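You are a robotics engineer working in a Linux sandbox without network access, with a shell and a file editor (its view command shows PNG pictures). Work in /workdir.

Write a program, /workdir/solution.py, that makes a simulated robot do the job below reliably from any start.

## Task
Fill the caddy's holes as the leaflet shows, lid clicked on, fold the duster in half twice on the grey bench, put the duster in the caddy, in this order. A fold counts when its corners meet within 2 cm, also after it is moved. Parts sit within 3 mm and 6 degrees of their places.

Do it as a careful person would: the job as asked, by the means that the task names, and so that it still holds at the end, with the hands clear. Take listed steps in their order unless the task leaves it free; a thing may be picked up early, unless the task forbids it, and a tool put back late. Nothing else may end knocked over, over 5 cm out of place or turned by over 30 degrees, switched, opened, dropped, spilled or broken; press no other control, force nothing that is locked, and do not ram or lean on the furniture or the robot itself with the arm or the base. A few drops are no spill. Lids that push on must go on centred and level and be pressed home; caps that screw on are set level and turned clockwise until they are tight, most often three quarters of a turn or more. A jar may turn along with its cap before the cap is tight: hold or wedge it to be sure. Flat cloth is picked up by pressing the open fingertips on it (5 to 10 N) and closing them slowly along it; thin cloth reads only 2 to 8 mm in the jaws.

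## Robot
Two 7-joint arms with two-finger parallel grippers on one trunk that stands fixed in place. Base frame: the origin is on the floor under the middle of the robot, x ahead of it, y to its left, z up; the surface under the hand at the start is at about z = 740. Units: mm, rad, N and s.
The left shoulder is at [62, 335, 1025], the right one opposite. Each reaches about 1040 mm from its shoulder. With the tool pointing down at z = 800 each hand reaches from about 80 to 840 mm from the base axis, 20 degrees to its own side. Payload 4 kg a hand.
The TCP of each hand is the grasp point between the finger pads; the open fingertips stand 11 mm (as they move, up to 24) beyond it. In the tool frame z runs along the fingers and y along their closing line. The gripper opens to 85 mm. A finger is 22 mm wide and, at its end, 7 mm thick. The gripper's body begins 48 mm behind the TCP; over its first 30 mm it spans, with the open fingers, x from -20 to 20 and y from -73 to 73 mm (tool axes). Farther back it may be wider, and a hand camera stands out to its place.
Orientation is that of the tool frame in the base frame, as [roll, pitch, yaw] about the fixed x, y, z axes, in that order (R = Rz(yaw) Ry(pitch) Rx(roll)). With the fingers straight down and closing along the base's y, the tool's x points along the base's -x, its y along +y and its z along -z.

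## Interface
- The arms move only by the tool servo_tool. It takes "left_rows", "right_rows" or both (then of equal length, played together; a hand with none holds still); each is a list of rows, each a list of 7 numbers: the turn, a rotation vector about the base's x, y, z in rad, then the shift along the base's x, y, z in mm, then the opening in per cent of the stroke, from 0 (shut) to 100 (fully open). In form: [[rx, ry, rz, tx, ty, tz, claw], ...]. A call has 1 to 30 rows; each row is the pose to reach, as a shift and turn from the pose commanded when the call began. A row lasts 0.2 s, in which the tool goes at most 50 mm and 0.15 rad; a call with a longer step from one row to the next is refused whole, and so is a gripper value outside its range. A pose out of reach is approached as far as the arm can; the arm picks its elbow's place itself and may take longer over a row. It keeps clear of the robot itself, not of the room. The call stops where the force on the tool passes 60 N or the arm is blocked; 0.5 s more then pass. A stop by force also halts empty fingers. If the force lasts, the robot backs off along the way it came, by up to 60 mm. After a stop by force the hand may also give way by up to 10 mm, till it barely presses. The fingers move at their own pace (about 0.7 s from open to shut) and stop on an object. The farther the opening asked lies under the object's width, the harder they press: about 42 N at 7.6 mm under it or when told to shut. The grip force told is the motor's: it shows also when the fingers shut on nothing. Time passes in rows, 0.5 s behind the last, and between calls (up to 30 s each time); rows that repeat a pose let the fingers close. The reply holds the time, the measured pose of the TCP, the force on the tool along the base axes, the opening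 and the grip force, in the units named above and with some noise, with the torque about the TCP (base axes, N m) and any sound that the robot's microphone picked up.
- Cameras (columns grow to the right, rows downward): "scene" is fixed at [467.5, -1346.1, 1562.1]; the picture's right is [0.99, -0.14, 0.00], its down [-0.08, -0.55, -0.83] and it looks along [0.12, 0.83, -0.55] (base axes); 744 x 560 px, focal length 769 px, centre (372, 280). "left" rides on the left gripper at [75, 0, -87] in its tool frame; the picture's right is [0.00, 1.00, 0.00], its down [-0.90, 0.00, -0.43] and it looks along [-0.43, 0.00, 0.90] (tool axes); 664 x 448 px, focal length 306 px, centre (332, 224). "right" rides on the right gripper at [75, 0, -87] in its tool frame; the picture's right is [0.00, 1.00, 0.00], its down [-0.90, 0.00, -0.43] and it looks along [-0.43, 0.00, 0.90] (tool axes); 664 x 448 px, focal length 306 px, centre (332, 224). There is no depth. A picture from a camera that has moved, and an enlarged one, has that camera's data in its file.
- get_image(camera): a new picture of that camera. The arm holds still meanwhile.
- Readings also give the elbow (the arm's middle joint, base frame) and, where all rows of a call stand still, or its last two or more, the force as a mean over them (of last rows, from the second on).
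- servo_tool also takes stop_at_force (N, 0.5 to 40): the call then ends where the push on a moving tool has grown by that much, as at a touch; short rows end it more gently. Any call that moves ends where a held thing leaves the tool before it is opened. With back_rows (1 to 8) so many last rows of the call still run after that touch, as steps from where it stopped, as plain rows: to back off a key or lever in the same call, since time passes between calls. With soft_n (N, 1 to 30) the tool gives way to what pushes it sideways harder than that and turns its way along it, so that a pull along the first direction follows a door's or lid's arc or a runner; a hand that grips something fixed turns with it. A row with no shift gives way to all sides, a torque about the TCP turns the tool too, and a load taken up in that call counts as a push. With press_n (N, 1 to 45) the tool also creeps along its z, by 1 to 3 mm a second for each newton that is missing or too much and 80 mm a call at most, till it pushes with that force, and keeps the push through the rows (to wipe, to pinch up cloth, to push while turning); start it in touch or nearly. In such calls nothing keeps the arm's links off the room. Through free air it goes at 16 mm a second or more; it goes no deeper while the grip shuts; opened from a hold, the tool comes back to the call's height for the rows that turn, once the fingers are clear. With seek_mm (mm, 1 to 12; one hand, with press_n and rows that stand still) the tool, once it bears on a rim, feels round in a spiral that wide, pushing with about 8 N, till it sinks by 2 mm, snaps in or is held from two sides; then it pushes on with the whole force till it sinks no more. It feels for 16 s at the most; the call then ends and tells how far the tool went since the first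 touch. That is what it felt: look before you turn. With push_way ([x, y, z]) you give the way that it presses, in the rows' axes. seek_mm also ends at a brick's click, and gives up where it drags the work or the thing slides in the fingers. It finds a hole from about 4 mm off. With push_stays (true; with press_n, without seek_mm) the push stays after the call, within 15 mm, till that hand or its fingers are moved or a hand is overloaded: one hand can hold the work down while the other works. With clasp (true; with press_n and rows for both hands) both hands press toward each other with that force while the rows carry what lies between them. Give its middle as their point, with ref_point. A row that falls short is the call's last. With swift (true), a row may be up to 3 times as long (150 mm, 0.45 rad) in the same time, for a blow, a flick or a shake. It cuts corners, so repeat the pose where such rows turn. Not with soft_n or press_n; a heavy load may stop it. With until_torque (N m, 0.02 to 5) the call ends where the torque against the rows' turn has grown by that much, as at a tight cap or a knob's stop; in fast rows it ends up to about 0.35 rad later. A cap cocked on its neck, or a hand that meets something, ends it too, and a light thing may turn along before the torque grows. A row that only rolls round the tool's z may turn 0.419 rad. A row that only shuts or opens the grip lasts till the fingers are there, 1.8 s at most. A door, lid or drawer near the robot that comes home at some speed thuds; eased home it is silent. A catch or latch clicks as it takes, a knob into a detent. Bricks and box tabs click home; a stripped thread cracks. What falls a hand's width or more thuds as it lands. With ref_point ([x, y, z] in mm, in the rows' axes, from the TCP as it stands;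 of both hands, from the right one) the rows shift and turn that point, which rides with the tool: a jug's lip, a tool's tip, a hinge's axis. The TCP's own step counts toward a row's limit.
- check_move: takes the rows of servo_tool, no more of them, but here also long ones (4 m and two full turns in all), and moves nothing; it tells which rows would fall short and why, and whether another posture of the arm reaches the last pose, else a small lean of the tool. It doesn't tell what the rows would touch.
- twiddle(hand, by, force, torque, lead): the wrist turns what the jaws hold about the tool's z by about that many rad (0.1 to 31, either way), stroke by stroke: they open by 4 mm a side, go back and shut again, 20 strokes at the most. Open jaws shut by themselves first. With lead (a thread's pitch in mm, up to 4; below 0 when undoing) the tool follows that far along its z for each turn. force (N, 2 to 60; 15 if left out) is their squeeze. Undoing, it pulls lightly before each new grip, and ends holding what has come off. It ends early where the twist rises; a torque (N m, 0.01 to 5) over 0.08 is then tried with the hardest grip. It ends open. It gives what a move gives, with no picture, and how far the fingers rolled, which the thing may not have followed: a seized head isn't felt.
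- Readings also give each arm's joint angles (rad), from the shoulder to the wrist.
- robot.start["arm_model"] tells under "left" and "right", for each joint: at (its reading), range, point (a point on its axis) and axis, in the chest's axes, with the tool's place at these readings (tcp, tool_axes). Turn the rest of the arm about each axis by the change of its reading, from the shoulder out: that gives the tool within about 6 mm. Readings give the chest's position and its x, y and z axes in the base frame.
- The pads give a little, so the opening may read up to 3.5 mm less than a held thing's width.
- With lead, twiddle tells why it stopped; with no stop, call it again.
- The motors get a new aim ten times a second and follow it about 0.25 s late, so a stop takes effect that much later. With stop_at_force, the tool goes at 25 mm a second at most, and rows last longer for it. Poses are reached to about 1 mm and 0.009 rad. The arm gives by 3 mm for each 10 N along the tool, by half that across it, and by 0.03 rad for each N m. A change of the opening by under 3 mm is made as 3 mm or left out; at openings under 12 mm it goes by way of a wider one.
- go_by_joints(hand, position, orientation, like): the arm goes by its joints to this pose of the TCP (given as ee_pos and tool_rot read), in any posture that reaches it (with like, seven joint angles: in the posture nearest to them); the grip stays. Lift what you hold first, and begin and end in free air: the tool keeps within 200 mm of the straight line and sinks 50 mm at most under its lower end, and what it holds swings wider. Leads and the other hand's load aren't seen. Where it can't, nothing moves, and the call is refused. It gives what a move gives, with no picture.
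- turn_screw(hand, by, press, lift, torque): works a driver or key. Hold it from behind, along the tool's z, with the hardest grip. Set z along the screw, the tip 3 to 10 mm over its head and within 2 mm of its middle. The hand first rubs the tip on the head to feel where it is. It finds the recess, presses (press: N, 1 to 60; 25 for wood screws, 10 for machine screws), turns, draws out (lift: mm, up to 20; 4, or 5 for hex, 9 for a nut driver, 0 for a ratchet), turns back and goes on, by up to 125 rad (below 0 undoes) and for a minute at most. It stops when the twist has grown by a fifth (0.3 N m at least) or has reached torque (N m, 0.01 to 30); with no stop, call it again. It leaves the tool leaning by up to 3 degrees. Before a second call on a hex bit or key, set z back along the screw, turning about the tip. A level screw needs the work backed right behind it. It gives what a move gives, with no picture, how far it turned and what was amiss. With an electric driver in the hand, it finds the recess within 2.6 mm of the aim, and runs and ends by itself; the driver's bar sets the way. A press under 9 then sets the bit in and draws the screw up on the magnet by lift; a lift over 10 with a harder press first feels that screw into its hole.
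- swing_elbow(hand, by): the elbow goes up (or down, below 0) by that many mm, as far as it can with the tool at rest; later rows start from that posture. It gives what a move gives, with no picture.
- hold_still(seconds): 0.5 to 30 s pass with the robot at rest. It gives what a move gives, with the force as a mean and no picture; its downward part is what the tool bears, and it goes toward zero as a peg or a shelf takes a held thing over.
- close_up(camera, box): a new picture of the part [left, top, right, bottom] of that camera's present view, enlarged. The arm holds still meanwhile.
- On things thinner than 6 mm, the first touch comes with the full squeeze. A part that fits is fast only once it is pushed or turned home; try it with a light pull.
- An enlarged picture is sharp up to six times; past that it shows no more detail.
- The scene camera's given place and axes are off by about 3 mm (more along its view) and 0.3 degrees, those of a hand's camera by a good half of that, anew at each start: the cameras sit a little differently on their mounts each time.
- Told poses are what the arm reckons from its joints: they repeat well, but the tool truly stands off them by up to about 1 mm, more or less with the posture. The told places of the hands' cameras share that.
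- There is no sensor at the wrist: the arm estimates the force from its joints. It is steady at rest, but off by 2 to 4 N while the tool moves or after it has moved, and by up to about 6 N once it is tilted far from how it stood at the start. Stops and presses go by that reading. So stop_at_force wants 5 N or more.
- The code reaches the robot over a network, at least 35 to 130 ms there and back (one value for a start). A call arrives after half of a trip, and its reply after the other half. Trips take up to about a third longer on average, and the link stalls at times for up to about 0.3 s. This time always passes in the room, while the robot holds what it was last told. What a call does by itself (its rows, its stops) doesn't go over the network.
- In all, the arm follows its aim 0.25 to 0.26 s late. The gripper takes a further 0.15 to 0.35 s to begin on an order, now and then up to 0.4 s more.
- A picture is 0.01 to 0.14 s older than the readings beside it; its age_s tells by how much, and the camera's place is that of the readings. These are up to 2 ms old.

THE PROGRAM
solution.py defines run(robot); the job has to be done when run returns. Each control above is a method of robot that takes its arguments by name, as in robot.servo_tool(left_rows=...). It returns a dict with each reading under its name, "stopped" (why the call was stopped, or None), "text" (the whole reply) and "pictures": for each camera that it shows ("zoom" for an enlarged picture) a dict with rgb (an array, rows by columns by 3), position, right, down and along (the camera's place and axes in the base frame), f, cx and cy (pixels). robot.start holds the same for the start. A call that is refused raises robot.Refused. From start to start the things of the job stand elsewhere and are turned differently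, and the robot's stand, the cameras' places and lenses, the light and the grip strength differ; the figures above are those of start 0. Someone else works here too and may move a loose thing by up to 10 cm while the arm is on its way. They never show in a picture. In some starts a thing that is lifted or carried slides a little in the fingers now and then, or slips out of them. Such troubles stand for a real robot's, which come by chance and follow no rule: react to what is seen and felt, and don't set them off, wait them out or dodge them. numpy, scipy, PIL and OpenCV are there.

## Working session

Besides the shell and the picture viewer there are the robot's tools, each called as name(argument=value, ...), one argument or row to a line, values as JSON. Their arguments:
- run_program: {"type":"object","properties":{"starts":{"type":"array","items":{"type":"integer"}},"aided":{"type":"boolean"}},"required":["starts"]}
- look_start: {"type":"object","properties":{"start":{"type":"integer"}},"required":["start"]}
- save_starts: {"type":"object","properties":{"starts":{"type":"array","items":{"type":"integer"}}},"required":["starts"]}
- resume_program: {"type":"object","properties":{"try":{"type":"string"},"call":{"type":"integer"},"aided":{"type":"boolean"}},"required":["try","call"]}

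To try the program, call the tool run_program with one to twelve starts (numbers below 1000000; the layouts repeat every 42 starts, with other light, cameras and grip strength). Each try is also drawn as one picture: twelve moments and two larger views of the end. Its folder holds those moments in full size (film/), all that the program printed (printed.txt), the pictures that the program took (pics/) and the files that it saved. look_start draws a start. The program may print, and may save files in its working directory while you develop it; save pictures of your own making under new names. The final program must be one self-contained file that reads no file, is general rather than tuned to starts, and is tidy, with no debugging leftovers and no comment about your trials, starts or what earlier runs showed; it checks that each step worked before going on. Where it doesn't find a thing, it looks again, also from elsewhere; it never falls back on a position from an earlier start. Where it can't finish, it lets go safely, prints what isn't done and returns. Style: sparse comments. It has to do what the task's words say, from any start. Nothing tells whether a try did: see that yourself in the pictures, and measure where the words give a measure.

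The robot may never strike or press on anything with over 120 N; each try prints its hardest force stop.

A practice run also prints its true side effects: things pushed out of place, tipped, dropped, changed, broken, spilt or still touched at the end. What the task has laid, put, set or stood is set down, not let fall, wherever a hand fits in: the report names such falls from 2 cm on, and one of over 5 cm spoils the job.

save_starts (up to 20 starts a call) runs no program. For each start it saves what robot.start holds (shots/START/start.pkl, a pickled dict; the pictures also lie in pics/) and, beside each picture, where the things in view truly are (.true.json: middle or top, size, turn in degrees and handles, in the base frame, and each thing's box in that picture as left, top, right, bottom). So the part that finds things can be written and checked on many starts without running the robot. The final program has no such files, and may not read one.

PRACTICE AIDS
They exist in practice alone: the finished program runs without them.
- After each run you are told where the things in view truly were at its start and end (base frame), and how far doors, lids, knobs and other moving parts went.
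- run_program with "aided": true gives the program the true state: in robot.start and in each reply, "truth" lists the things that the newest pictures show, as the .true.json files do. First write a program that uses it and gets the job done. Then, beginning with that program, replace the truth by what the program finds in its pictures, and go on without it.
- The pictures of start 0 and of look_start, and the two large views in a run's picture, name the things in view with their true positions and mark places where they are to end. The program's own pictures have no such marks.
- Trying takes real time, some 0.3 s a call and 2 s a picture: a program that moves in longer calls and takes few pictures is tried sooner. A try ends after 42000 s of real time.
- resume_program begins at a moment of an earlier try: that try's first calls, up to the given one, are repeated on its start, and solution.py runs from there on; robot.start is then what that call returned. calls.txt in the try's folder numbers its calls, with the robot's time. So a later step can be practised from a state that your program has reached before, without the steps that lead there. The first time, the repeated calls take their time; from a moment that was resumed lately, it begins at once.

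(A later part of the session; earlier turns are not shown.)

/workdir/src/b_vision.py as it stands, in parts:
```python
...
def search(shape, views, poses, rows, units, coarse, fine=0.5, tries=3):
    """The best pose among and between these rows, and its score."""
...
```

```bash
cd /workdir && cat src/h_duster.py
```

```text
DRAG = 65.0
OPENING = 62.0
Pass = collections.namedtuple("Pass", "cost spots start goal")


class Duster:
    """Spreads the duster, folds it and puts it away. An edge is a frame whose yaw points off the cloth."""

    def __init__(self, place):
        self.place, self.rig, self.hands = place, place.rig, Hands(place)
        self.middle = place.heap.mean(0) if len(place.heap) else place.bench[:2] - [150, 0]
        place.heap = place.heap[:0]
        self.folds = 0
        self.tried, self.released, self.balked = [], [], []
        self.hold, self.length, self.open_side = {}, CLOTH, None
        self.brink = Brink(self.hands)
        self.square = np.array([max(self.brink.x + 30, 290) + HALF, self.brink.wide.y, 0.0])

    def lookout(self, hand, point):
        options = []
        for back, height in itertools.product(np.arange(-120, 500, 40), (440, 380)):
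            camera = at(point + [-30, 170 * SIDE[hand]], BENCH_Z + height)
            camera[:2] -= back * unit((camera - SHOULDER[hand])[:2])
            sight = unit(at(point, BENCH_Z) - camera)
            axes = turn(np.cross(-UP, sight)) @ tool_axes(bearing(camera - SHOULDER[hand]) / 2, 0.2)
            pos = camera - axes @ CAMERA_AT
            options.append((abs(back) / 100 - height / 100 + 30 * max(strain(hand, pos, axes) - 0.7, 0), pos, axes))
        return cheapest(options)[1:]

    def seek(self):
        place = self.place
        for middle in [place.bench[:2] + [x, y] for x in (-200, 20) for y in (0, 380, -380)]:
            with contextlib.suppress(Failed):
                return Outline([place.overlook(middle)], middle)
        raise Failed("the duster was not found")

    def look(self):
        """The duster's outline in two wide views and in two close ones."""
        for _ in range(3):
            aim = self.middle
            self.hands.go({hand: self.lookout(hand, aim) for hand in HANDS}, STROKE)
            try:
                outline = Outline([self.place.picture(hand) for hand in HANDS], aim)
            except Failed:
                outline = self.seek()
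            self.middle = outline.middle
            if outline.whole and norm(outline.middle - aim) < 70 or norm(outline.middle - aim) < 20:
                break
        self.brink.sight_rim(outline.views)
        radius = np.linalg.norm(outline.points - self.middle, axis=1).max() + 15
        z = self.place.ground(self.middle) + CLOTH_Z - BENCH_Z
        close = Outline([self.rig.peer(hand, at(self.middle, z), radius) for hand in HANDS], self.middle, z)
        cnote(self, "LOOK %d area %.2f" % (self.folds, close.area / CLOTH ** 2))
        return outline, close

    def doubt(self, tip):
        return tip.doubt + 0.7 * sum(norm(tip.point - spot) < 55 for spot in self.tried)

    def edge_passes(self, outline):
        """Ways to take the duster by what may be neighbouring corners and lay it out."""
        for first, second in itertools.permutations(outline.tips(), 2):
            chord = norm(second.point - first.point)
            start = at((first.point + second.point) / 2, bearing(second.point - first.point) - math.pi / 2)
            beyond = into(start, outline.points)[0]
            if chord < 160 or beyond.max() > 30 - beyond.min():
                continue
            skew = abs(wrap(first.outward - start[2] + math.pi / 4)) + abs(wrap(second.outward - start[2] - math.pi / 4))
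            again = all(any(norm(tip.point - spot) < 80 for spot in self.released) for tip in (first, second))
            cost = self.doubt(first) + self.doubt(second) + 0.4 * skew + max(0, 280 - chord) / 22 + beyond.max() / 50
            cost += 2.5 * (chord > CLOTH + 15) + 3 * again
            for hands, flip in ((HANDS[::-1], 0), (HANDS, math.pi)):
                yaw = wrap(start[2] + flip)
                spots = {hand: corner_spot(tip, start[2]) for hand, tip in zip(hands, (first, second))}
                if abs(yaw) < 1.9:
                    yield Pass(cost + 0.1 * yaw ** 2, spots, at(start, yaw), ahead(self.square, HALF - 65))

    def choose(self, passes, weight=0.25):
        """The cheapest of these passes that the hands can make, with its plan in place of its spots."""
        best = Pass(math.inf, None, None, None)
        for one in sorted(passes, key=lambda one: one.cost):
            if one.cost < best.cost:
                effort, plan = self.hands.plan(one.spots, {hand: moved(spot, one.start, one.goal) for hand, spot in one.spots.items()})
                balks = sum(norm(one.spots[hand][:2] - spot[:2]) < 45 for hand, spot in self.balked if hand in one.spots)
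                best = cheapest([best, one._replace(cost=one.cost + weight * effort + balks, spots=plan)])
        return best

    def take(self, chosen, slack):
        """Pinches the duster up, drawing the hands together by slack."""
        hands, plan = self.hands, chosen.spots
        if plan is None:
            raise Failed("no hand gets at the duster")
        note("PASS", "".join(h[0] for h in plan), chosen.cost, 0, [tipinfo(self.rig, s[0]) for s in plan.values()], "|", chosen.start, chosen.goal)
        self.balked += [(hand, spot) for hand, (spot, _) in plan.items()]
        hands.go({**PARK, **hands.over(plan, 70)}, hands.opening)
        middle = np.mean([spot[:2] for spot, _ in plan.values()], 0)
        hands.pinch(plan, {hand: slack * unit(middle - spot[:2]) for hand, (spot, _) in plan.items()})
        cnote(self, "lifted")
        self.balked = []
        self.hold = {hand: moved(at(hands.tip(hand), spot[2]), chosen.start, np.zeros(3)) for hand, (spot, _) in plan.items()}

    def stops(self, frame, *steps):
        """The stops for the held edge at these distances ahead of a frame and heights."""
        return [(height, {hand: moved(spot, np.zeros(3), ahead(frame, by)) for hand, spot in self.hold.items()}) for by, height in steps]

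    def hoist(self, start, goal, first=1.0):
        top = self.length + 35
        self.hands.sweep([self.stops(start + t * (goal - start), (0, share * top))[0] for t, share in ((0, first), (0.25, 1), (0.5, 1), (0.75, 1), (1, 1))])

    def set_span(self, span):
        line = self.hold["left"][:2] - self.hold["right"][:2]
        for hand in HANDS:
            self.hold[hand][:2] += SIDE[hand] * (span - norm(line)) / 2 * unit(line)

    def lay_out(self, outline):
        """Takes the duster up by its likeliest corners, takes up the slack between them and trails it onto the bench."""
        hands = self.hands
        hands.opening, self.length = OPENING, CLOTH - OPENING - 8
        chosen = self.choose(self.edge_passes(outline))
        if chosen.cost > 17:
            return self.fetch(outline)
        self.tried = self.tried[-3:] + [spot[:2] for spot, _ in chosen.spots.values()]
        self.take(chosen, 6)
        self.tried, self.released = [], []
        first, rest = ahead(chosen.goal, -self.length - DRAG), 0.86 * self.length
        self.hoist(at((chosen.start[:2] + self.middle) / 2, chosen.start[2]), first, 0.6)
        wanted = CLOTH - 48 if outline.area > 0.6 * CLOTH ** 2 and hands.span() < 290 else 340
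        if hands.span() < wanted - 5:
            self.set_span(wanted)
            hands.sweep(self.stops(first, (0, self.length + 35)), 20, stop_at_force=5)
            self.set_span(hands.span() - 8 * bool(self.rig.state["stopped"]))
        note("span", wanted, hands.span())
        hands.sweep(self.stops(chosen.goal, (-self.length - DRAG, self.length + 8), (-rest - 0.3 * DRAG, rest), (-22, 45), (0, 32)), 100)
        self.set_down(chosen.goal)

    def set_down(self, edge):
        self.middle = self.square[:2]
        self.released = [self.hands.tip(hand)[:2] for hand in self.hold]
        self.hands.release(self.hold, way(edge[2]), 10)

    def corner_passes(self, outline):
        for tip, hand, edge, side in itertools.product(outline.tips(), HANDS, (-1, 1), (-1, 1)):
            swing = wrap(self.square[2] + side * math.pi / 2 - tip.outward)
            goal = ahead(at(self.square, tip.outward + swing), HALF - 10)
            cost = self.doubt(tip) + 0.1 * swing ** 2 + max(0, 50 - self.place.room_on_bench(ahead(goal, -380))) / 40
            yield Pass(cost, {hand: corner_spot(tip, tip.outward + edge)}, at(tip.point - 42 * way(tip.outward), tip.outward), goal)

    def fetch(self, outline):
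        """Lifts the duster by one corner and trails it to where both hands get at it."""
        self.hands.opening, self.length = OPENING, 380.0
        chosen = self.choose(self.corner_passes(outline))
        self.take(chosen, 0)
        self.tried = []
        self.hoist(at((chosen.start[:2] + self.middle) / 2, chosen.start[2]), ahead(chosen.goal, -330))
        self.hands.sweep(self.stops(chosen.goal, (-320, 340), (-22, 45), (0, 32)), 100)
        self.set_down(chosen.goal)

    def near_corners(self, outline):
        """The corners of an edge that lies straight and flat along the bench's front, if there is one."""
        for left, right in itertools.permutations(outline.tips(), 2):
            line = left.point - right.point
            skew = abs(wrap(left.outward - bearing(line) - math.pi / 4)) + abs(wrap(right.outward - bearing(line) - 3 * math.pi / 4))
            if abs(wrap(bearing(line) - math.pi / 2)) < 0.35 and abs(norm(line) - CLOTH + 5) < 16 and skew < 0.6:
                note("near edge", norm(line), left.doubt, right.doubt, skew, tipinfo(self.rig, left.point), tipinfo(self.rig, right.point))
                if max(left.doubt, right.doubt) < 2.2 and norm((left.point + right.point) / 2 - ahead(self.square, -HALF)[:2]) < 120:
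                    return {"left": left.point, "right": right.point}
        return None

    def side_edges(self):
        """Places for the open edge of the doubled duster that leave one end of it to the bench's front, with their costs."""
        brink = self.brink
        for back, aside, yaw, side, flip in itertools.product((15, 60), (-60, 0, 60, 120), (-0.25, 0, 0.25), (1, -1), (1, -1)):
            strip = ahead(np.array([brink.x + back + 100 * abs(yaw), brink.narrow.y + aside, yaw]), HALF)
            edge = ahead(strip + [0, 0, side * math.pi / 2], HALF / 2)
            held = at(edge, yaw + flip * side * math.pi / 2)
            room = self.place.room_on_bench(out_of(edge, lattice(np.linspace(-HALF, 65, 4), np.linspace(-HALF, HALF, 5)))).min()
            cost = back / 200 + abs(aside) / 200 + 3 * abs(yaw) + (max(0, 14 - room) / 14) ** 2
            for height, spots in self.stops(held, (55 * flip, self.length + 10), (-190 * flip, 180), (0, 20)) if cost < 4 else ():
                poses = {hand: carrying(hand, spot, height) for hand, spot in spots.items()}
                cost += sum(effort / 2 + max(0, 10 - self.place.clearance(posed_arm(hand, *pose, 26))) / 4 for hand, (effort, pose) in poses.items())
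            yield cost + 9 * (room < -14), edge, held, flip

    def fold(self, corners):
        """Hangs the duster by its near corners, trails the lower half onto the bench and lays the held corners on the others."""
        hands, brink = self.hands, self.brink
        brink.face_to_face()
        self.middle, self.released = np.array([brink.x + 130, brink.wide.y]), []
        brink.take_edge(corners, 200)
        start, self.length = at((hands.tip("left") + hands.tip("right")) / 2, 0), CLOTH - DEPTH
        self.hold = {hand: np.array([0, hands.span() / 2, -math.pi / 2]) * SIDE[hand] for hand in HANDS}
        cost, edge, held, flip = cheapest(self.side_edges())
        note("X fold", cost, edge, flip)
        self.hoist(ahead(start, 60), ahead(held, 55 * flip))
        cnote(self, "hang")
        steps = (55, self.length + 10), (25, self.length - 40), (-130, 200), (-182, 180), (-170, 132)
        hands.sweep(self.stops(held, *[(by * flip, height) for by, height in steps]), 90)
        self.middle, forward = ahead(edge, -HALF / 2)[:2], way(edge[2])
        cnote(self, "trailed")
        ends = [brink.sight(hand, corner, CLOTH_Z, 90).corner(corner, 60) for hand, corner in zip(HANDS[::-flip], corners_of(edge, CLOTH))]
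        note("far", *ends, norm(ends[1] - ends[0]))
        held = at(np.mean(ends, 0), held[2] + wrap(bearing(ends[1] - ends[0]) - math.pi / 2 - edge[2]))
        steps = (-105, 108), (-55, 58), (-DEPTH - 3, 9)
        hands.sweep(self.stops(held, *[(by * flip, height) for by, height in steps]), 70, -0.3 * forward)
        self.folds, self.open_side = 1, "left" if forward[1] > 0 else "right"
        dev_held(hands)
        hands.release(HANDS, forward, DEPTH)

    def fold_again(self, corners, length):
        with self.brink.side_by_side():
            self.middle = np.array([self.brink.x + 110, self.brink.narrow.y])
            self.brink.take_edge(corners, length, OTHER[self.open_side])
            self.brink.lay_on(length, self.open_side)
            self.folds = 2

    def tray_routes(self, hands=HANDS, slants=np.arange(-0.4, 0.41, 0.1)):
        """Ways to trail the hanging packet over a wall into the tray, as (cost, hand, slant, direction, poses)."""
        brink, tray = self.brink, out_of(self.place.caddy, TRAY_MIDDLE)
        steps = [(-190, 270, 0), (-190, 228, 0), (-140, 200, 0), (-60, 125, -0.1), (35, 50, -0.3), (102 - CORNER_DEPTH, 18, -0.4)]
        for hand, slant in itertools.product(hands, slants):
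            upright = leaning(-SIDE[hand] * math.pi / 2, (0, slant))
            first = 2 * brink.effort(hand, (brink.x, brink.narrow.y), upright, (10, 32, 0.5))[0] + 3 * abs(slant)
            for quarter, face in itertools.product((0.5, 1.5, 2.5, 3.5), (0, math.pi)) if first < 4 else ():
                yaw = self.place.caddy[2] + quarter * math.pi / 2
                cost, poses = first + 0.1 * face + 3 * (quarter < 2), []
                for forward, height, wanted in steps:
                    tip, options = at(tray + forward * way(yaw), CADDY_FLOOR + height), []
                    for tilt in np.arange(-0.5, 0.51, 0.1):
                        axes = turn(yaw * UP) @ rolled(turn(face * UP) @ upright, tilt)
                        pos = tip - fingertip(2) * axes[:, 2]
                        effort = max(strain(hand, pos + at(more * way(yaw), more), axes) for more in (0, 35))
                        options.append((abs(tilt - wanted) + 2 * effort ** 6, pos, axes))
                    more, *pose = cheapest(options)
                    cost += more / 2 + max(0, 12 - self.place.clearance(posed_arm(hand, *pose, 26))) / 3
                    poses.append(tuple(pose))
                hem = out_of(at(tray, yaw), lattice((-210,), (-80, 0, 80), (TRAY_TOP + 10, TRAY_TOP + 150)))
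                yield cost + max(0, 15 - self.place.leaflet_distance(hem).min()) / 5, hand, slant, way(yaw), poses

    def stow(self, corner):
        """Takes the folded duster by its open corner and lays it in the tray."""
        place, brink, rig = self.place, self.brink, self.rig
        brink.present(corner)
        self.middle = np.array([brink.x + 80, brink.narrow.y])
        place.seek_caddy()
        cnote(self, "drawn")
        cost, hand, slant, direction, poses = cheapest(self.tray_routes())
        note("X stow", cost, hand, slant, direction, poses[0][1][:2, 1] @ direction)
        brink.take_corner(hand, slant)
        self.folds = 0
        cnote(self, "hang")
        zoom_scene(rig, self.hands.tip(hand) - 90 * UP, 130)
        below = (self.hands.tip(hand) + lattice((0,), (-50, 0, 50), (-170, -110, -50)) - rig.pos(hand)) @ rig.axes(hand)
        for _ in range(3):
            place.travel(hand, *poses[0], load=np.c_[below, np.full(len(below), 25)])
            planned = place.caddy
            if not place.find_caddy([place.picture(hand)]):
                place.find_caddy([place.picture("scene")])
            if norm((place.caddy - planned)[:2]) < 6:
                break
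            direction, poses = cheapest(self.tray_routes([hand], [slant]))[3:]
        self.middle = out_of(place.caddy, TRAY_MIDDLE)
        rig.follow({hand: poses[1:]}, speed=70)
        zoom_scene(rig, at(self.middle, 760), 130)
        self.hands.release([hand], direction, CORNER_DEPTH - 10, 10)
        self.folds = 2
        place.unwind(hand)

    def advance(self):
        """Looks at the duster and takes it one step on, or back if the last one went wrong; tells whether it is put away."""
        wide, close = self.look()
        frame, size = close.box(0.0)
        in_tray = self.place.ground(frame) != BENCH_Z
        if self.folds == 0 and not in_tray:
            corners = self.near_corners(wide)
            dev_neat(self, close, frame, size, bool(corners))
            self.fold(corners) if corners else self.lay_out(wide)
        elif not self.is_neat(close, frame, size):
            closed = [(-1, -1), (1, -1), (-1, 1)][:self.folds + 1]
            self.tried = 2 * [out_of(frame, size / 2 * (u, v * SIDE[self.open_side])) for u, v in closed] * (not in_tray)
            self.folds = 0
            (self.fetch if in_tray else self.lay_out)(wide)
        elif self.folds == 1:
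            near = corners_of(ahead(frame + [0, 0, math.pi], size[0] / 2), size[1])
            self.fold_again({hand: close.corner(corner, 60) for hand, corner in zip(HANDS, near)}, size[0])
        elif not in_tray:
            corner = corners_of(ahead(frame, size[0] / 2), size[1])[self.open_side == "left"]
            self.stow(at(close.corner(corner, 40), corner[2]))
        else:
            return True
        return False

    def is_neat(self, outline, frame, size):
        """Whether the duster has the shape that it should have after its folds."""
        wanted = np.array([(CLOTH, CLOTH), (CLOTH, HALF), (HALF, HALF)][self.folds])
        return dev_neat(self, outline, frame, size, np.abs(size - wanted - 2).max() < 16 and outline.area > 0.955 * size.prod())

    def put_away(self):
        for _ in range(40):
            try:
                if self.advance():
                    return
            except Failed as trouble:
                print(f"{trouble}; trying again")
                dev_trouble(self, trouble)
                self.hands.let_go(self.square[:2])
        raise Failed("the duster could not be folded and put away")
```

```bash
cd /workdir && for s in 43 45 51; do echo "== $s"; grep -n -B12 -m1 "TROUBLE the hands did not" runs/079_start$s/notes.txt | cut -c1-220; n=$(grep -m1 "TROUBLE the hands did not" runs/079_start$s/notes.txt | sed -e 's/^\[\([0-9]*\) .*/\1/'); sed -n "$((n-5)),$((n))p" runs/079_start$s/trace.txt | sed -e 's/ C\[\[.*\]\]//' | cut -c1-420; done
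```

```text
== 43
157-[297 t690] pinched [4.0, 2.4] [2.9, 2.4] [-0.0, 0.1]
158-[297 t690] lifted [[587, -16, 753], [575, 178, 763], [347, 164, 759], [382, -78, 741]] sides [214, 194, 228, 245] open 0.63 top 793.00 w 2.90 2.40
159-[297 t690] FAULT gap 4.47 4 26
160-[299 t698] span 264.00 262.26
161-[306 t712] LOOK 0 area 0.82 [[359, 230, 744], [617, 156, 774], [567, -93, 742], [329, -80, 741]] sides [311, 270, 255, 238] open 0.82 top 780.00 w 85.20 85.20
162-[306 t712] box [277. 315.] 0.92
163-[306 t712] near edge 309.06 0.55 0.66 0.09 (0, 1) (3, 2)
164-[306 t712] CHECKPOINT f0_13
165-[306 t712] NEAT 0 [277. 315.] 0.92 True gap 0
166-[316 t735] drawn [[212, 215, 744], [503, 169, 741], [447, -95, 742], [209, -95, 741]] sides [310, 294, 269, 238] open 0.88 top 762.00 w 3.10 3.10
167-[319 t737] near 222.83 [208.5 202.6] [206.8 -77.8]
168-[320 t739]   >> left hand out of reach, approached as far as the arm can: row 5 (row 5: the arm would meet the robot's body; short by 5.0 mm and 0.0 rad)
169:[326 t748] TROUBLE the hands did not reach their places
321 t740.7 (2129s) servo_tool {'left_rows': 6, 'right_rows': 6} l [343.7 188.2 811.7] hd-88 lean[ 8. 24.] w4.0 F[-0.8  0.4 -1. ] J[ 0.3  0.7 -0.8  2.1  1.   1.1 -0.2] r [343.1 -76.7 811.3] hd90 lean[ 8. -3.] w4.8 F[ 0.2 -1.2 -2.2] J[ 0.3  0.7 -0.8  2.1  1.   0.8 -0.2]  
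322 t741.9 (2129s) servo_tool {'left_rows': 3, 'right_rows': 3} l [342.6 187.7 778.3] hd-88 lean[ 8. 25.] w4.0 F[ 0.2 -0.6 -1.9] J[ 0.4  0.8 -0.7  2.1  1.1  1.  -0.3] r [342.9 -76.7 776.7] hd90 lean[ 8. -3.] w4.8 F[-0.4 -2.8 -0.8] J[ 0.3  0.8 -0.7  2.1  1.1  0.7 -0.3]  
323 t743.0 (2131s) servo_tool {'left_rows': 3, 'right_rows': 3} l [343.8 187.2 770.7] hd-88 lean[ 8. 25.] w4.0 F[ 0.   0.5 -0.9] J[ 0.4  0.8 -0.7  2.1  1.1  1.  -0.3] r [343.5 -76.2 770.6] hd90 lean[ 9. -3.] w4.8 F[ 0.5 -1.2  0. ] J[ 0.4  0.8 -0.7  2.1  1.2  0.7 -0.4]  
324 t744.2 (2133s) servo_tool {'left_rows': 3, 'right_rows': 3, 'press_n': 5, 'push_way': [0, 0, -1]} l [344.1 187.6 767. ] hd-88 lean[ 8. 25.] w3.6 F[-0.5  1.2  6.5] J[ 0.4  0.8 -0.7  2.1  1.1  1.  -0.3] r [343.8 -76.2 766.6] hd90 lean[ 9. -3.] w4.8 F[-1.3 -2.3  2.5] J[ 0.4  0.8 -0.7  2.1  1.2  0.7 -0.4]  
325 t746.6 (2139s) servo_tool {'left_rows': 9, 'right_rows': 9, 'press_n': 5, 'push_way': [0, 0, -1]} l [393.  186.7 767.1] hd-88 lean[ 8. 24.] w4.3 F[-3.4 -1.2  4. ] J[ 0.3  0.9 -0.6  2.   1.1  1.  -0.2] r [393.9 -75.7 766.8] hd90 lean[ 8. -3.] w4.8 F[-2.2 -1.9  6.3] J[ 0.3  0.8 -0.7  2.   1.1  0.7 -0.2]  
326 t747.7 (2140s) servo_tool {'left_rows': 2, 'right_rows': 2} l [394.3 187.  804.7] hd-88 lean[ 8. 24.] w4.0 F[ 0.4  0.5 -3.8] J[ 0.3  0.8 -0.7  2.   1.   1.1 -0.1] r [394.5 -76.7 804.2] hd90 lean[ 9. -3.] w4.8 F[ 0.6 -2.2 -0.7] J[ 0.2  0.7 -0.8  2.   1.   0.8 -0.1]  
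== 45
87-[162 t307] lifted [[388, 133, 761], [574, 166, 758], [565, -122, 767], [501, -132, 762]] sides [288, 188, 288, 64] open 0.56 top 798.00 w 2.00 2.00
88-[162 t307] FAULT gap -7.60 19 20
89-[162 t307] FAULT gap 9.58 19 20
90-[164 t312] span 264.00 262.45
91-[171 t326] LOOK 0 area 0.87 [[584, 172, 743], [353, 170, 753], [338, -132, 741], [573, -136, 743]] sides [308, 231, 302, 235] open 0.88 top 753.00 w 85.30 85.30
92-[171 t326] box [273.  319.3] 0.97
93-[171 t326] near edge 306.61 0.83 0.71 0.02 (1, 6) (2, 4)
94-[171 t326] CHECKPOINT f0_4
95-[171 t326] NEAT 0 [273.  319.3] 0.97 True gap 0
96-[181 t347] drawn [[430, 182, 743], [196, 167, 748], [201, -136, 735], [437, -125, 743]] sides [307, 234, 303, 236] open 0.87 top 748.00 w 3.20 4.90
97-[184 t349] near 213.69 [193.  158.6] [ 199.9 -118.8]
98-[185 t350]   >> left hand out of reach, approached as far as the arm can: row 6 (row 6: the arm would meet the robot's body; short by 16.0 mm and 0.0 rad) | right hand out of reach, approached as far as the arm can: r
99:[191 t359] TROUBLE the hands did not reach their places
186 t352.3 (807s) servo_tool {'left_rows': 6, 'right_rows': 6} l [334.4 151.5 811.4] hd-89 lean[ 8. 17.] w3.2 F[-0.8 -0.7  1.6] J[ 0.2  0.8 -0.9  2.1  1.   1.1 -0.3] r [ 334.4 -113.8  811.6] hd89 lean[  9. -10.] w3.2 F[0.  0.9 0.6] J[ 0.3  0.7 -0.9  2.1  1.   0.9 -0.3]  stops so far: 1
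187 t353.4 (807s) servo_tool {'left_rows': 3, 'right_rows': 3} l [333.7 149.8 778.2] hd-89 lean[ 9. 17.] w3.2 F[-0.5  0.2  0.5] J[ 0.3  0.8 -0.8  2.1  1.1  1.  -0.4] r [ 333.7 -114.2  778.1] hd89 lean[  8. -10.] w3.2 F[2.5 0.9 1.6] J[ 0.3  0.8 -0.8  2.1  1.1  0.9 -0.4]  stops so far: 1
188 t354.6 (809s) servo_tool {'left_rows': 3, 'right_rows': 3} l [334.1 151.1 771. ] hd-89 lean[ 9. 17.] w3.2 F[ 2.1 -1.   0.8] J[ 0.3  0.8 -0.8  2.1  1.1  1.  -0.4] r [ 334.2 -113.6  770.5] hd89 lean[  9. -10.] w3.2 F[1.5 0.3 1. ] J[ 0.3  0.8 -0.8  2.1  1.1  0.8 -0.4]  stops so far: 1
189 t355.7 (811s) servo_tool {'left_rows': 3, 'right_rows': 3, 'press_n': 5, 'push_way': [0, 0, -1]} l [334.6 151.1 768.8] hd-89 lean[ 9. 17.] w3.2 F[ 1.  -0.2  0.7] J[ 0.3  0.8 -0.8  2.1  1.1  1.  -0.4] r [ 334.2 -113.6  768.4] hd89 lean[  9. -10.] w3.2 F[1.4 0.2 1.5] J[ 0.3  0.8 -0.8  2.1  1.1  0.8 -0.4]  stops so far: 1
190 t358.1 (817s) servo_tool {'left_rows': 9, 'right_rows': 9, 'press_n': 5, 'push_way': [0, 0, -1]} l [384.7 150.4 768. ] hd-89 lean[ 8. 17.] w3.2 F[-0.2  0.2  5.9] J[ 0.2  0.9 -0.8  2.   1.1  1.  -0.2] r [ 384.8 -113.   766.8] hd89 lean[  9. -10.] w3.2 F[ 0.2 -0.4  3.7] J[ 0.3  0.8 -0.7  2.   1.1  0.9 -0.2]  stops so far: 1
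191 t359.0 (820s) servo_tool {'left_rows': 2, 'right_rows': 2} l [385.2 150.6 806.5] hd-89 lean[ 8. 17.] w3.2 F[ 0.5 -0.8 -0.2] J[ 0.2  0.8 -0.8  2.   1.   1.1 -0.1] r [ 385.2 -113.3  805.5] hd89 lean[  9. -10.] w3.2 F[1.2 0.  1.9] J[ 0.2  0.8 -0.8  2.   1.   0.9 -0.1]  stops so far: 1
== 51
132-[254 t462] FAULT gap 10.54 18 19
133-[256 t468] span 340 262.08
134-[263 t482] LOOK 0 area 0.86 [[566, 190, 749], [332, 180, 758], [341, -130, 741], [571, -106, 742]] sides [296, 234, 310, 231] open 0.87 top 758.00 w 85.10 85.10
135-[263 t482] box [276.2 314.4] 0.97
136-[263 t482] near edge 308.25 1.50 1.14 0.01 (1, 3) (2, 1)
137-[263 t482] CHECKPOINT f0_4
138-[263 t482] NEAT 0 [276.2 314.4] 0.97 True gap 0
139-[273 t504] drawn [[445, 197, 749], [211, 194, 756], [209, -114, 739], [442, -101, 742]] sides [298, 234, 308, 233] open 0.88 top 756.00 w 3.30 4.30
140-[276 t506] near 218.79 [213.8 198.2] [207.8 -95.3]
141-[282 t516] drawn [[438, 192, 749], [203, 186, 758], [205, -124, 736], [437, -105, 742]] sides [297, 235, 310, 232] open 0.86 top 758.00 w 4.00 4.30
142-[285 t517] near 218.79 [204.8 190.8] [ 203.8 -104.5]
143-[286 t519]   >> left hand out of reach, approached as far as the arm can: row 6 (row 6: the arm would meet the robot's body; short by 5.0 mm and 0.0 rad)
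144:[292 t530] TROUBLE the hands did not reach their places
287 t522.0 (1048s) servo_tool {'left_rows': 6, 'right_rows': 6} l [338.4 168.1 811.6] hd-89 lean[ 8. 21.] w4.0 F[-1.   1.6 -0.3] J[ 0.3  0.7 -0.8  2.1  1.   1.  -0.2] r [338.9 -95.1 811.5] hd89 lean[ 9. -7.] w4.0 F[-0.3 -0.8  0.8] J[ 0.3  0.7 -0.8  2.1  1.   0.8 -0.2]  
288 t523.9 (1049s) servo_tool {'left_rows': 3, 'right_rows': 3} l [340.1 170.7 778.4] hd-89 lean[ 8. 21.] w4.0 F[-0.6  0.4 -0.4] J[ 0.4  0.8 -0.7  2.1  1.1  1.  -0.3] r [340.1 -95.4 778.2] hd90 lean[ 9. -6.] w4.0 F[-1.4 -1.4  0.9] J[ 0.4  0.7 -0.7  2.1  1.1  0.7 -0.3]  
289 t525.1 (1051s) servo_tool {'left_rows': 3, 'right_rows': 3} l [339.2 168.2 770.7] hd-88 lean[ 8. 21.] w4.0 F[0.4 0.8 0.4] J[ 0.4  0.8 -0.7  2.1  1.1  1.  -0.3] r [339.  -95.3 770.1] hd90 lean[ 9. -6.] w4.0 F[-0.6 -1.   1.8] J[ 0.4  0.7 -0.7  2.1  1.1  0.7 -0.3]  
290 t526.2 (1054s) servo_tool {'left_rows': 3, 'right_rows': 3, 'press_n': 5, 'push_way': [0, 0, -1]} l [339.1 168.4 768.3] hd-88 lean[ 8. 21.] w4.0 F[0.4 1.2 4.8] J[ 0.4  0.8 -0.7  2.1  1.1  1.  -0.3] r [338.9 -95.4 767.5] hd90 lean[ 9. -6.] w4.0 F[-0.1 -0.7  2.1] J[ 0.4  0.7 -0.7  2.1  1.1  0.7 -0.3]  
291 t528.6 (1061s) servo_tool {'left_rows': 9, 'right_rows': 9, 'press_n': 5, 'push_way': [0, 0, -1]} l [390.3 169.3 768.1] hd-88 lean[ 8. 21.] w4.0 F[-3.1  0.7  5.8] J[ 0.3  0.8 -0.7  2.   1.1  1.  -0.2] r [390.2 -94.6 766.4] hd89 lean[ 8. -6.] w4.0 F[-3.6 -1.5  5.2] J[ 0.3  0.8 -0.7  2.   1.1  0.7 -0.1]  
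292 t529.6 (1064s) servo_tool {'left_rows': 2, 'right_rows': 2} l [390.6 170.1 806.6] hd-88 lean[ 8. 21.] w4.0 F[-1.  1. -2.] J[ 0.3  0.7 -0.7  2.   1.   1.  -0.1] r [390.  -95.1 804.6] hd89 lean[ 8. -6.] w4.0 F[-1.4 -1.2 -0.9] J[ 0.3  0.7 -0.7  2.   1.   0.8 -0.1]  
```

```bash
cd /workdir && for s in 43 44 45 47 50 51 53 57 58 62 66; do echo "== $s"; grep -E "PASS|NEAT|TROUBLE|span " runs/079_start$s/notes.txt | sed -n '/NEAT/,$p' | python3 -c "
import sys,re
o=''
for l in sys.stdin:
    if 'NEAT' in l:
        m=re.search(r'\[(\d+) .*NEAT (\d) \[(.*)\] ([\d.]+) (\w+) gap ([\d.]+)',l); a,b=map(float,m[3].split())
        o+=' | %s:%s'%(m[2],'%.2f'%(a*b*float(m[4])/312**2) if m[2]=='0' else 'GAP%d'%float(m[6]))
    elif 'PASS' in l:
        m=re.search(r'PASS (\w+) ([\d.]+) 0 (\[.*?\]) ',l); o+=' c%d'%float(m[2])+''.join('(%d,%d)'%t for t in eval(m[3]))
    elif 'span' in l: o+=' s%d'%float(l.split()[-1])
    else: o+=' !'+l.split('TROUBLE')[1][5:18]
print(o)"; done; python3 tmp/t2.py 079
```

```text
== 43
 | 0:0.17 c13(2,31)(0,45) s260 | 0:0.55 c7(1,46)(2,64) s229 | 0:0.56 c3(1,44)(0,47) s209 | 0:0.58 c3(3,47)(0,43) s207 | 0:0.62 c2(3,41)(2,49) s245 | 0:0.59 c5(1,45)(2,48) !jaws jammed o | 0:0.54 c6(1,45)(2,55) s216 | 0:0.61 c3(0,47)(1,40) s236 | 0:0.70 c4(3,45)(2,31) s225 | 0:0.77 c2(3,41)(0,46) s255 | 0:0.63 c2(1,48)(0,43) s238 | 0:0.77 c2(1,42)(2,48) s262 | 0:0.82 !hands did not | 0:0.86 !hands did not | 0:0.87 !hands did not | 0:0.87 !hands did not | 0:0.87 !hands did not | 0:0.87 !hands did not | 0:0.87 !hands did not | 0:0.88 !hands did not | 0:0.87 !hands did not | 0:0.88 !hands did not | 0:0.88 !hands did not | 0:0.87 !hands did not | 0:0.85 !hands did not | 0:0.81 !hands did not | 0:0.80 !hands did not | 0:0.80 !hands did not | 0:0.79 !hands did not | 0:0.78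 !hands did not | 0:0.76 !hands did not | 0:0.77 !hands did not | 0:0.77 !hands did not | 0:0.76 !hands did not | 0:0.76 !hands did not | 0:0.77 !hands did not | 0:0.76
== 44
 | 0:0.21 c13(0,14)(3,40) s169 | 0:0.31 c9(1,45)(2,65) s286 | 0:0.42 c7(0,48)(3,47) s235 | 0:0.27 c13(0,45)(2,49) s289 | 0:0.35 c7(0,47)(3,47) !jaws jammed o | 0:0.32 c14(0,42)(3,52) s206 | 0:0.63 c3(1,40)(2,46) s251 | 0:0.83 | 1:GAP5 | 2:GAP21 c9(2,36)(2,165) s152 !duster is not | 0:0.35 c7(0,31)(3,17) s235 | 0:0.50 c7(3,31)(2,47) s203 | 0:0.58 c6(0,45)(1,18) s210 | 0:0.85 !duster's edge | 0:0.84 !duster's edge | 0:0.86 !duster's edge | 0:0.86
== 45
 | 0:0.16 c10(0,16)(3,13) s230 | 0:0.35 c6(1,40)(2,45) s263 | 0:0.65 c2(0,49)(3,46) s262 | 0:0.87 !hands did not | 0:0.84 !hands did not | 0:0.84 !hands did not | 0:0.84 !hands did not | 0:0.84 !hands did not | 0:0.84 !hands did not | 0:0.83 !hands did not | 0:0.84 !hands did not | 0:0.83 !hands did not | 0:0.84 !hands did not | 0:0.84 !hands did not | 0:0.83 !hands did not | 0:0.83 !hands did not | 0:0.83 !hands did not | 0:0.83 !hands did not | 0:0.84 !hands did not | 0:0.84 !hands did not | 0:0.84 !hands did not | 0:0.83 !hands did not | 0:0.83 !hands did not | 0:0.83 !hands did not | 0:0.84 !hands did not | 0:0.84 !hands did not | 0:0.84 !hands did not | 0:0.84 !hands did not | 0:0.84 !duster does n | 0:0.85 !hands did not | 0:0.84 !hands did not | 0:0.85 !hands did not | 0:0.84 !hands did not | 0:0.85 !hands did not | 0:0.84 !hands did not | 0:0.84 !hands did not | 0:0.85 !hands did not | 0:0.83 !hands did not | 0:0.84 !hands did not | 0:0.83 !hands did not
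== 47
 | 0:0.18 c10(0,20)(2,31) s229 | 0:0.33 c5(1,47)(2,55) s233 | 0:0.52 c4(1,52)(0,46) s202 | 0:0.59 c4(3,46)(0,45) s200 | 0:0.57 c3(3,41)(2,47) s237 | 0:0.61 c6(1,39)(2,44) s193 | 0:0.62 c6(1,26)(0,47) s263 | 0:0.45 c9(3,28)(0,46) s213 | 0:0.50 c6(3,25)(2,47) s191 | 0:0.44 c6(1,7)(2,44) s185 | 0:0.74 | 1:GAP15 | 2:GAP26 c9(1,170)(1,37) s127 | 0:0.34 c7(0,50)(2,31) s230 | 0:0.27 c10(2,7)(1,13) s246 | 0:0.32
== 50
 | 0:0.24 c11(2,45)(0,35) !jaws jammed o | 0:0.27 c13(1,39)(3,47) s88 | 0:0.17 c5(3,46) | 0:0.42 c7(2,46)(0,51) s315 | 0:0.43 c7(3,49)(2,45) s274 | 0:0.78 | 1:GAP18 | 2:GAP27 c10(3,120)(2,40) s117 | 0:0.33 c8(1,28)(2,49) s232 | 0:0.19 c14(2,33)(3,16) s258 | 0:0.23 c12(2,46)(0,6) s238 | 0:0.25 c11(2,33)(3,23) s263 | 0:0.20 c13(2,41)(0,16) s260 | 0:0.26 c11(2,44)(0,32) s277 | 0:0.20 c12(3,17)(2,40) !jaws jammed o | 0:0.19 c6(1,21) | 0:0.27
== 51
 | 0:0.18 c10(1,45)(2,48) s243 | 0:0.38 c6(1,42)(2,44) s251 | 0:0.55 c2(0,46)(3,45) s262 | 0:0.87 !hands did not | 0:0.85 !hands did not | 0:0.86 !hands did not | 0:0.86 !hands did not | 0:0.86 !hands did not | 0:0.86 !hands did not | 0:0.86 !hands did not | 0:0.84 !hands did not | 0:0.84 !hands did not | 0:0.85 !hands did not | 0:0.84 !hands did not | 0:0.84 !hands did not | 0:0.84 !hands did not | 0:0.83 !hands did not | 0:0.84 !hands did not | 0:0.84 !hands did not | 0:0.84 !hands did not | 0:0.83 !hands did not | 0:0.85 !hands did not | 0:0.84 !hands did not | 0:0.85 !hands did not | 0:0.85 !hands did not | 0:0.84 !hands did not | 0:0.84 !hands did not | 0:0.84 !hands did not | 0:0.84 !hands did not | 0:0.84 !hands did not | 0:0.84 !hands did not | 0:0.84 !hands did not | 0:0.84 !hands did not | 0:0.85 !hands did not | 0:0.84 !hands did not | 0:0.84 !hands did not | 0:0.85 !hands did not | 0:0.84 !hands did not | 0:0.84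 !hands did not | 0:0.84 !hands did not
== 53
 | 0:0.22 c12(2,24)(0,43) s300 | 0:0.46 c6(1,44)(2,47) s253 | 0:0.49 c3(0,46)(3,46) s256 | 0:0.37 c6(1,21)(3,18) s238 | 0:0.26 c5(0,21)(3,35) s257 | 0:0.26 c13(0,28)(2,42) s258 | 0:0.38 c12(2,46)(0,58) s297 | 0:0.33 c8(1,44)(3,32) s232 | 0:0.30 c8(1,27)(2,59) s266 | 0:0.25 c14(3,19)(0,46) s279 | 0:0.26 c12(0,51)(3,6) s223 | 0:0.24 c12(2,39)(0,48) s339 | 0:0.31 c7(0,44)(3,38) s227 | 0:0.22 c10(0,44)(2,42) s339 | 0:0.39 c8(0,43)(3,24) s196 | 0:0.79 | 1:GAP9 | 2:GAP7 | 3:GAP11
== 57
 | 0:0.17 c12(0,20)(3,13) s169 | 0:0.22 c12(1,46)(3,16) s264 | 0:0.30 c9(0,48)(3,56) s199 | 0:0.29 c12(0,52)(2,48) s127 | 0:0.41 c4(1,47)(3,47) s338 | 0:0.30 c11(1,63)(0,14) s201 | 0:0.25 c13(3,28)(0,51) s248 | 0:0.39 c10(1,62)(2,47) s192 | 0:0.39 c9(3,43)(2,63) s168 | 0:0.46 c9(3,34)(1,74) s204 | 0:0.36 c9(2,48)(1,50) s194 | 0:0.25 c14(2,51)(3,34) s121 | 0:0.35 c12(0,66)(3,62) s158 | 0:0.42 c8(3,38)(0,82) s234 | 0:0.41
== 58
 | 0:0.20 c9(0,25)(2,35) s280 | 0:0.46 c4(1,45)(2,50) s251 | 0:0.58 c3(1,42)(0,46) s214 | 0:0.63 c4(3,47)(0,49) !duster is not | 0:0.58 c4(1,11)(2,19) s223 | 0:0.52 c5(0,14)(3,48) s200 | 0:0.61 c3(2,48)(3,42) s210 | 0:0.62 c3(2,46)(1,47) s219 | 0:0.62 c4(0,46)(1,48) s215 | 0:0.60 c5(0,58)(3,47) s192 | 0:0.61 c3(2,46)(3,47) s204 | 0:0.61 c5(2,43)(1,36) s226 | 0:0.68 | 1:GAP5 | 2:GAP10 | 3:GAP20 c1(2,110) | 0:0.24
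== 62
 | 0:0.19 c9(0,17)(2,50) s233 | 0:0.40 c5(1,46)(2,20) s246 | 0:0.44 c5(0,47)(2,49) s294 | 0:0.26 c11(3,36)(0,26) !jaws jammed o | 0:0.25 c12(1,52)(3,36) s167 | 0:0.20 c15(1,30)(2,4) s168 | 0:0.20 c14(0,44)(3,28) s213 | 0:0.22 c10(1,47)(2,48) s205 | 0:0.30 c8(1,41)(0,47) s186 | 0:0.42 c8(3,49)(0,53) s186 | 0:0.76 | 1:GAP21 c3(2,41)(1,42) s263 | 0:0.43 c3(0,97)(3,49) !jaws jammed o | 0:0.42 c8(1,66)(3,45) s266 | 0:0.21 c12(3,26)(0,27) s270 | 0:0.22 c11(0,45)(2,31) s262 | 0:0.20 c12(3,26)(0,25) !jaws jammed o | 0:0.18 c14(1,44)(2,25) s211 | 0:0.29
== 66
 | 0:0.20 c11(2,22)(0,45) s260 | 0:0.39 c7(1,45)(2,44) s218 | 0:0.38 c6(1,42)(0,46) s173 | 0:0.52 c5(3,45)(0,46) s221 | 0:0.85 | 1:GAP47 c4(2,26)(1,12) s275 | 0:0.48 c5(0,46)(3,43) s247 | 0:0.38 c7(1,47)(3,17) s238 | 0:0.24 c12(1,38)(3,29) s273 | 0:0.21 c12(0,19)(3,26) s223 | 0:0.38 c7(1,46)(3,49) s235 | 0:0.30 c11(3,52)(1,29) s248 | 0:0.26 c11(1,23)(3,36) s271 | 0:0.38 c10(1,28)(3,34) s172 | 0:0.20 c15(1,26)(3,19) s205 | 0:0.20 c12(1,21)(2,38) s205 | 0:0.25 c11(1,25)(3,26) s233 | 0:0.21
079_start43 
079_start44 
 F1(over,far) [[1,2],[5,0]] F2(over,out) [[1,5],[9,6],[-1,3]] 
  drawn [[9,303],[244,298],[229,-12]] 
  drawn [[0,306],[234,306],[227,-4]] 
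  drawn [[0,305],[237,309],[234,-2]] 
  drawn [[-2,307],[235,312],[235,0]]
079_start45 
079_start47 
 F1(over,far) [[-7,-8],[6,-5]] F2(over,out) [[-4,5],[-5,15],[-17,18]]
079_start50 
 F1(over,far) [[14,6],[6,0]] F2(over,out) [[-1,4],[-3,19],[2,-8]]
079_start51 
079_start53 
 F1(over,far) [[-1,4],[4,-8]] F2(over,out) [[-1,1],[5,0],[-2,3]] 
  drawn [[-6,-1],[-10,4],[-7,-4]] hang(x,out,z) [[0,2,6],[1,7,11],[1,0,10]] tray face+1 side+1 [[2,-1],[1,-4],[6,5]]
079_start57 
079_start58 
 F1(over,far) [[2,4],[-1,-1]] F2(over,out) [[0,-1],[-2,0],[-8,6]] 
  drawn [[1,0],[1,-1],[1,-11]] hang(x,out,z) [[1,-1,3],[1,-2,4],[2,-13,7]] tray face-1 side-1 [[-2,1],[-8,3],[-14,14]]
079_start61 
079_start62 
 F1(over,far) [[-4,-1],[0,-7]]
079_start66 
 F1(over,far) [[-38,13],[-44,14]]
```

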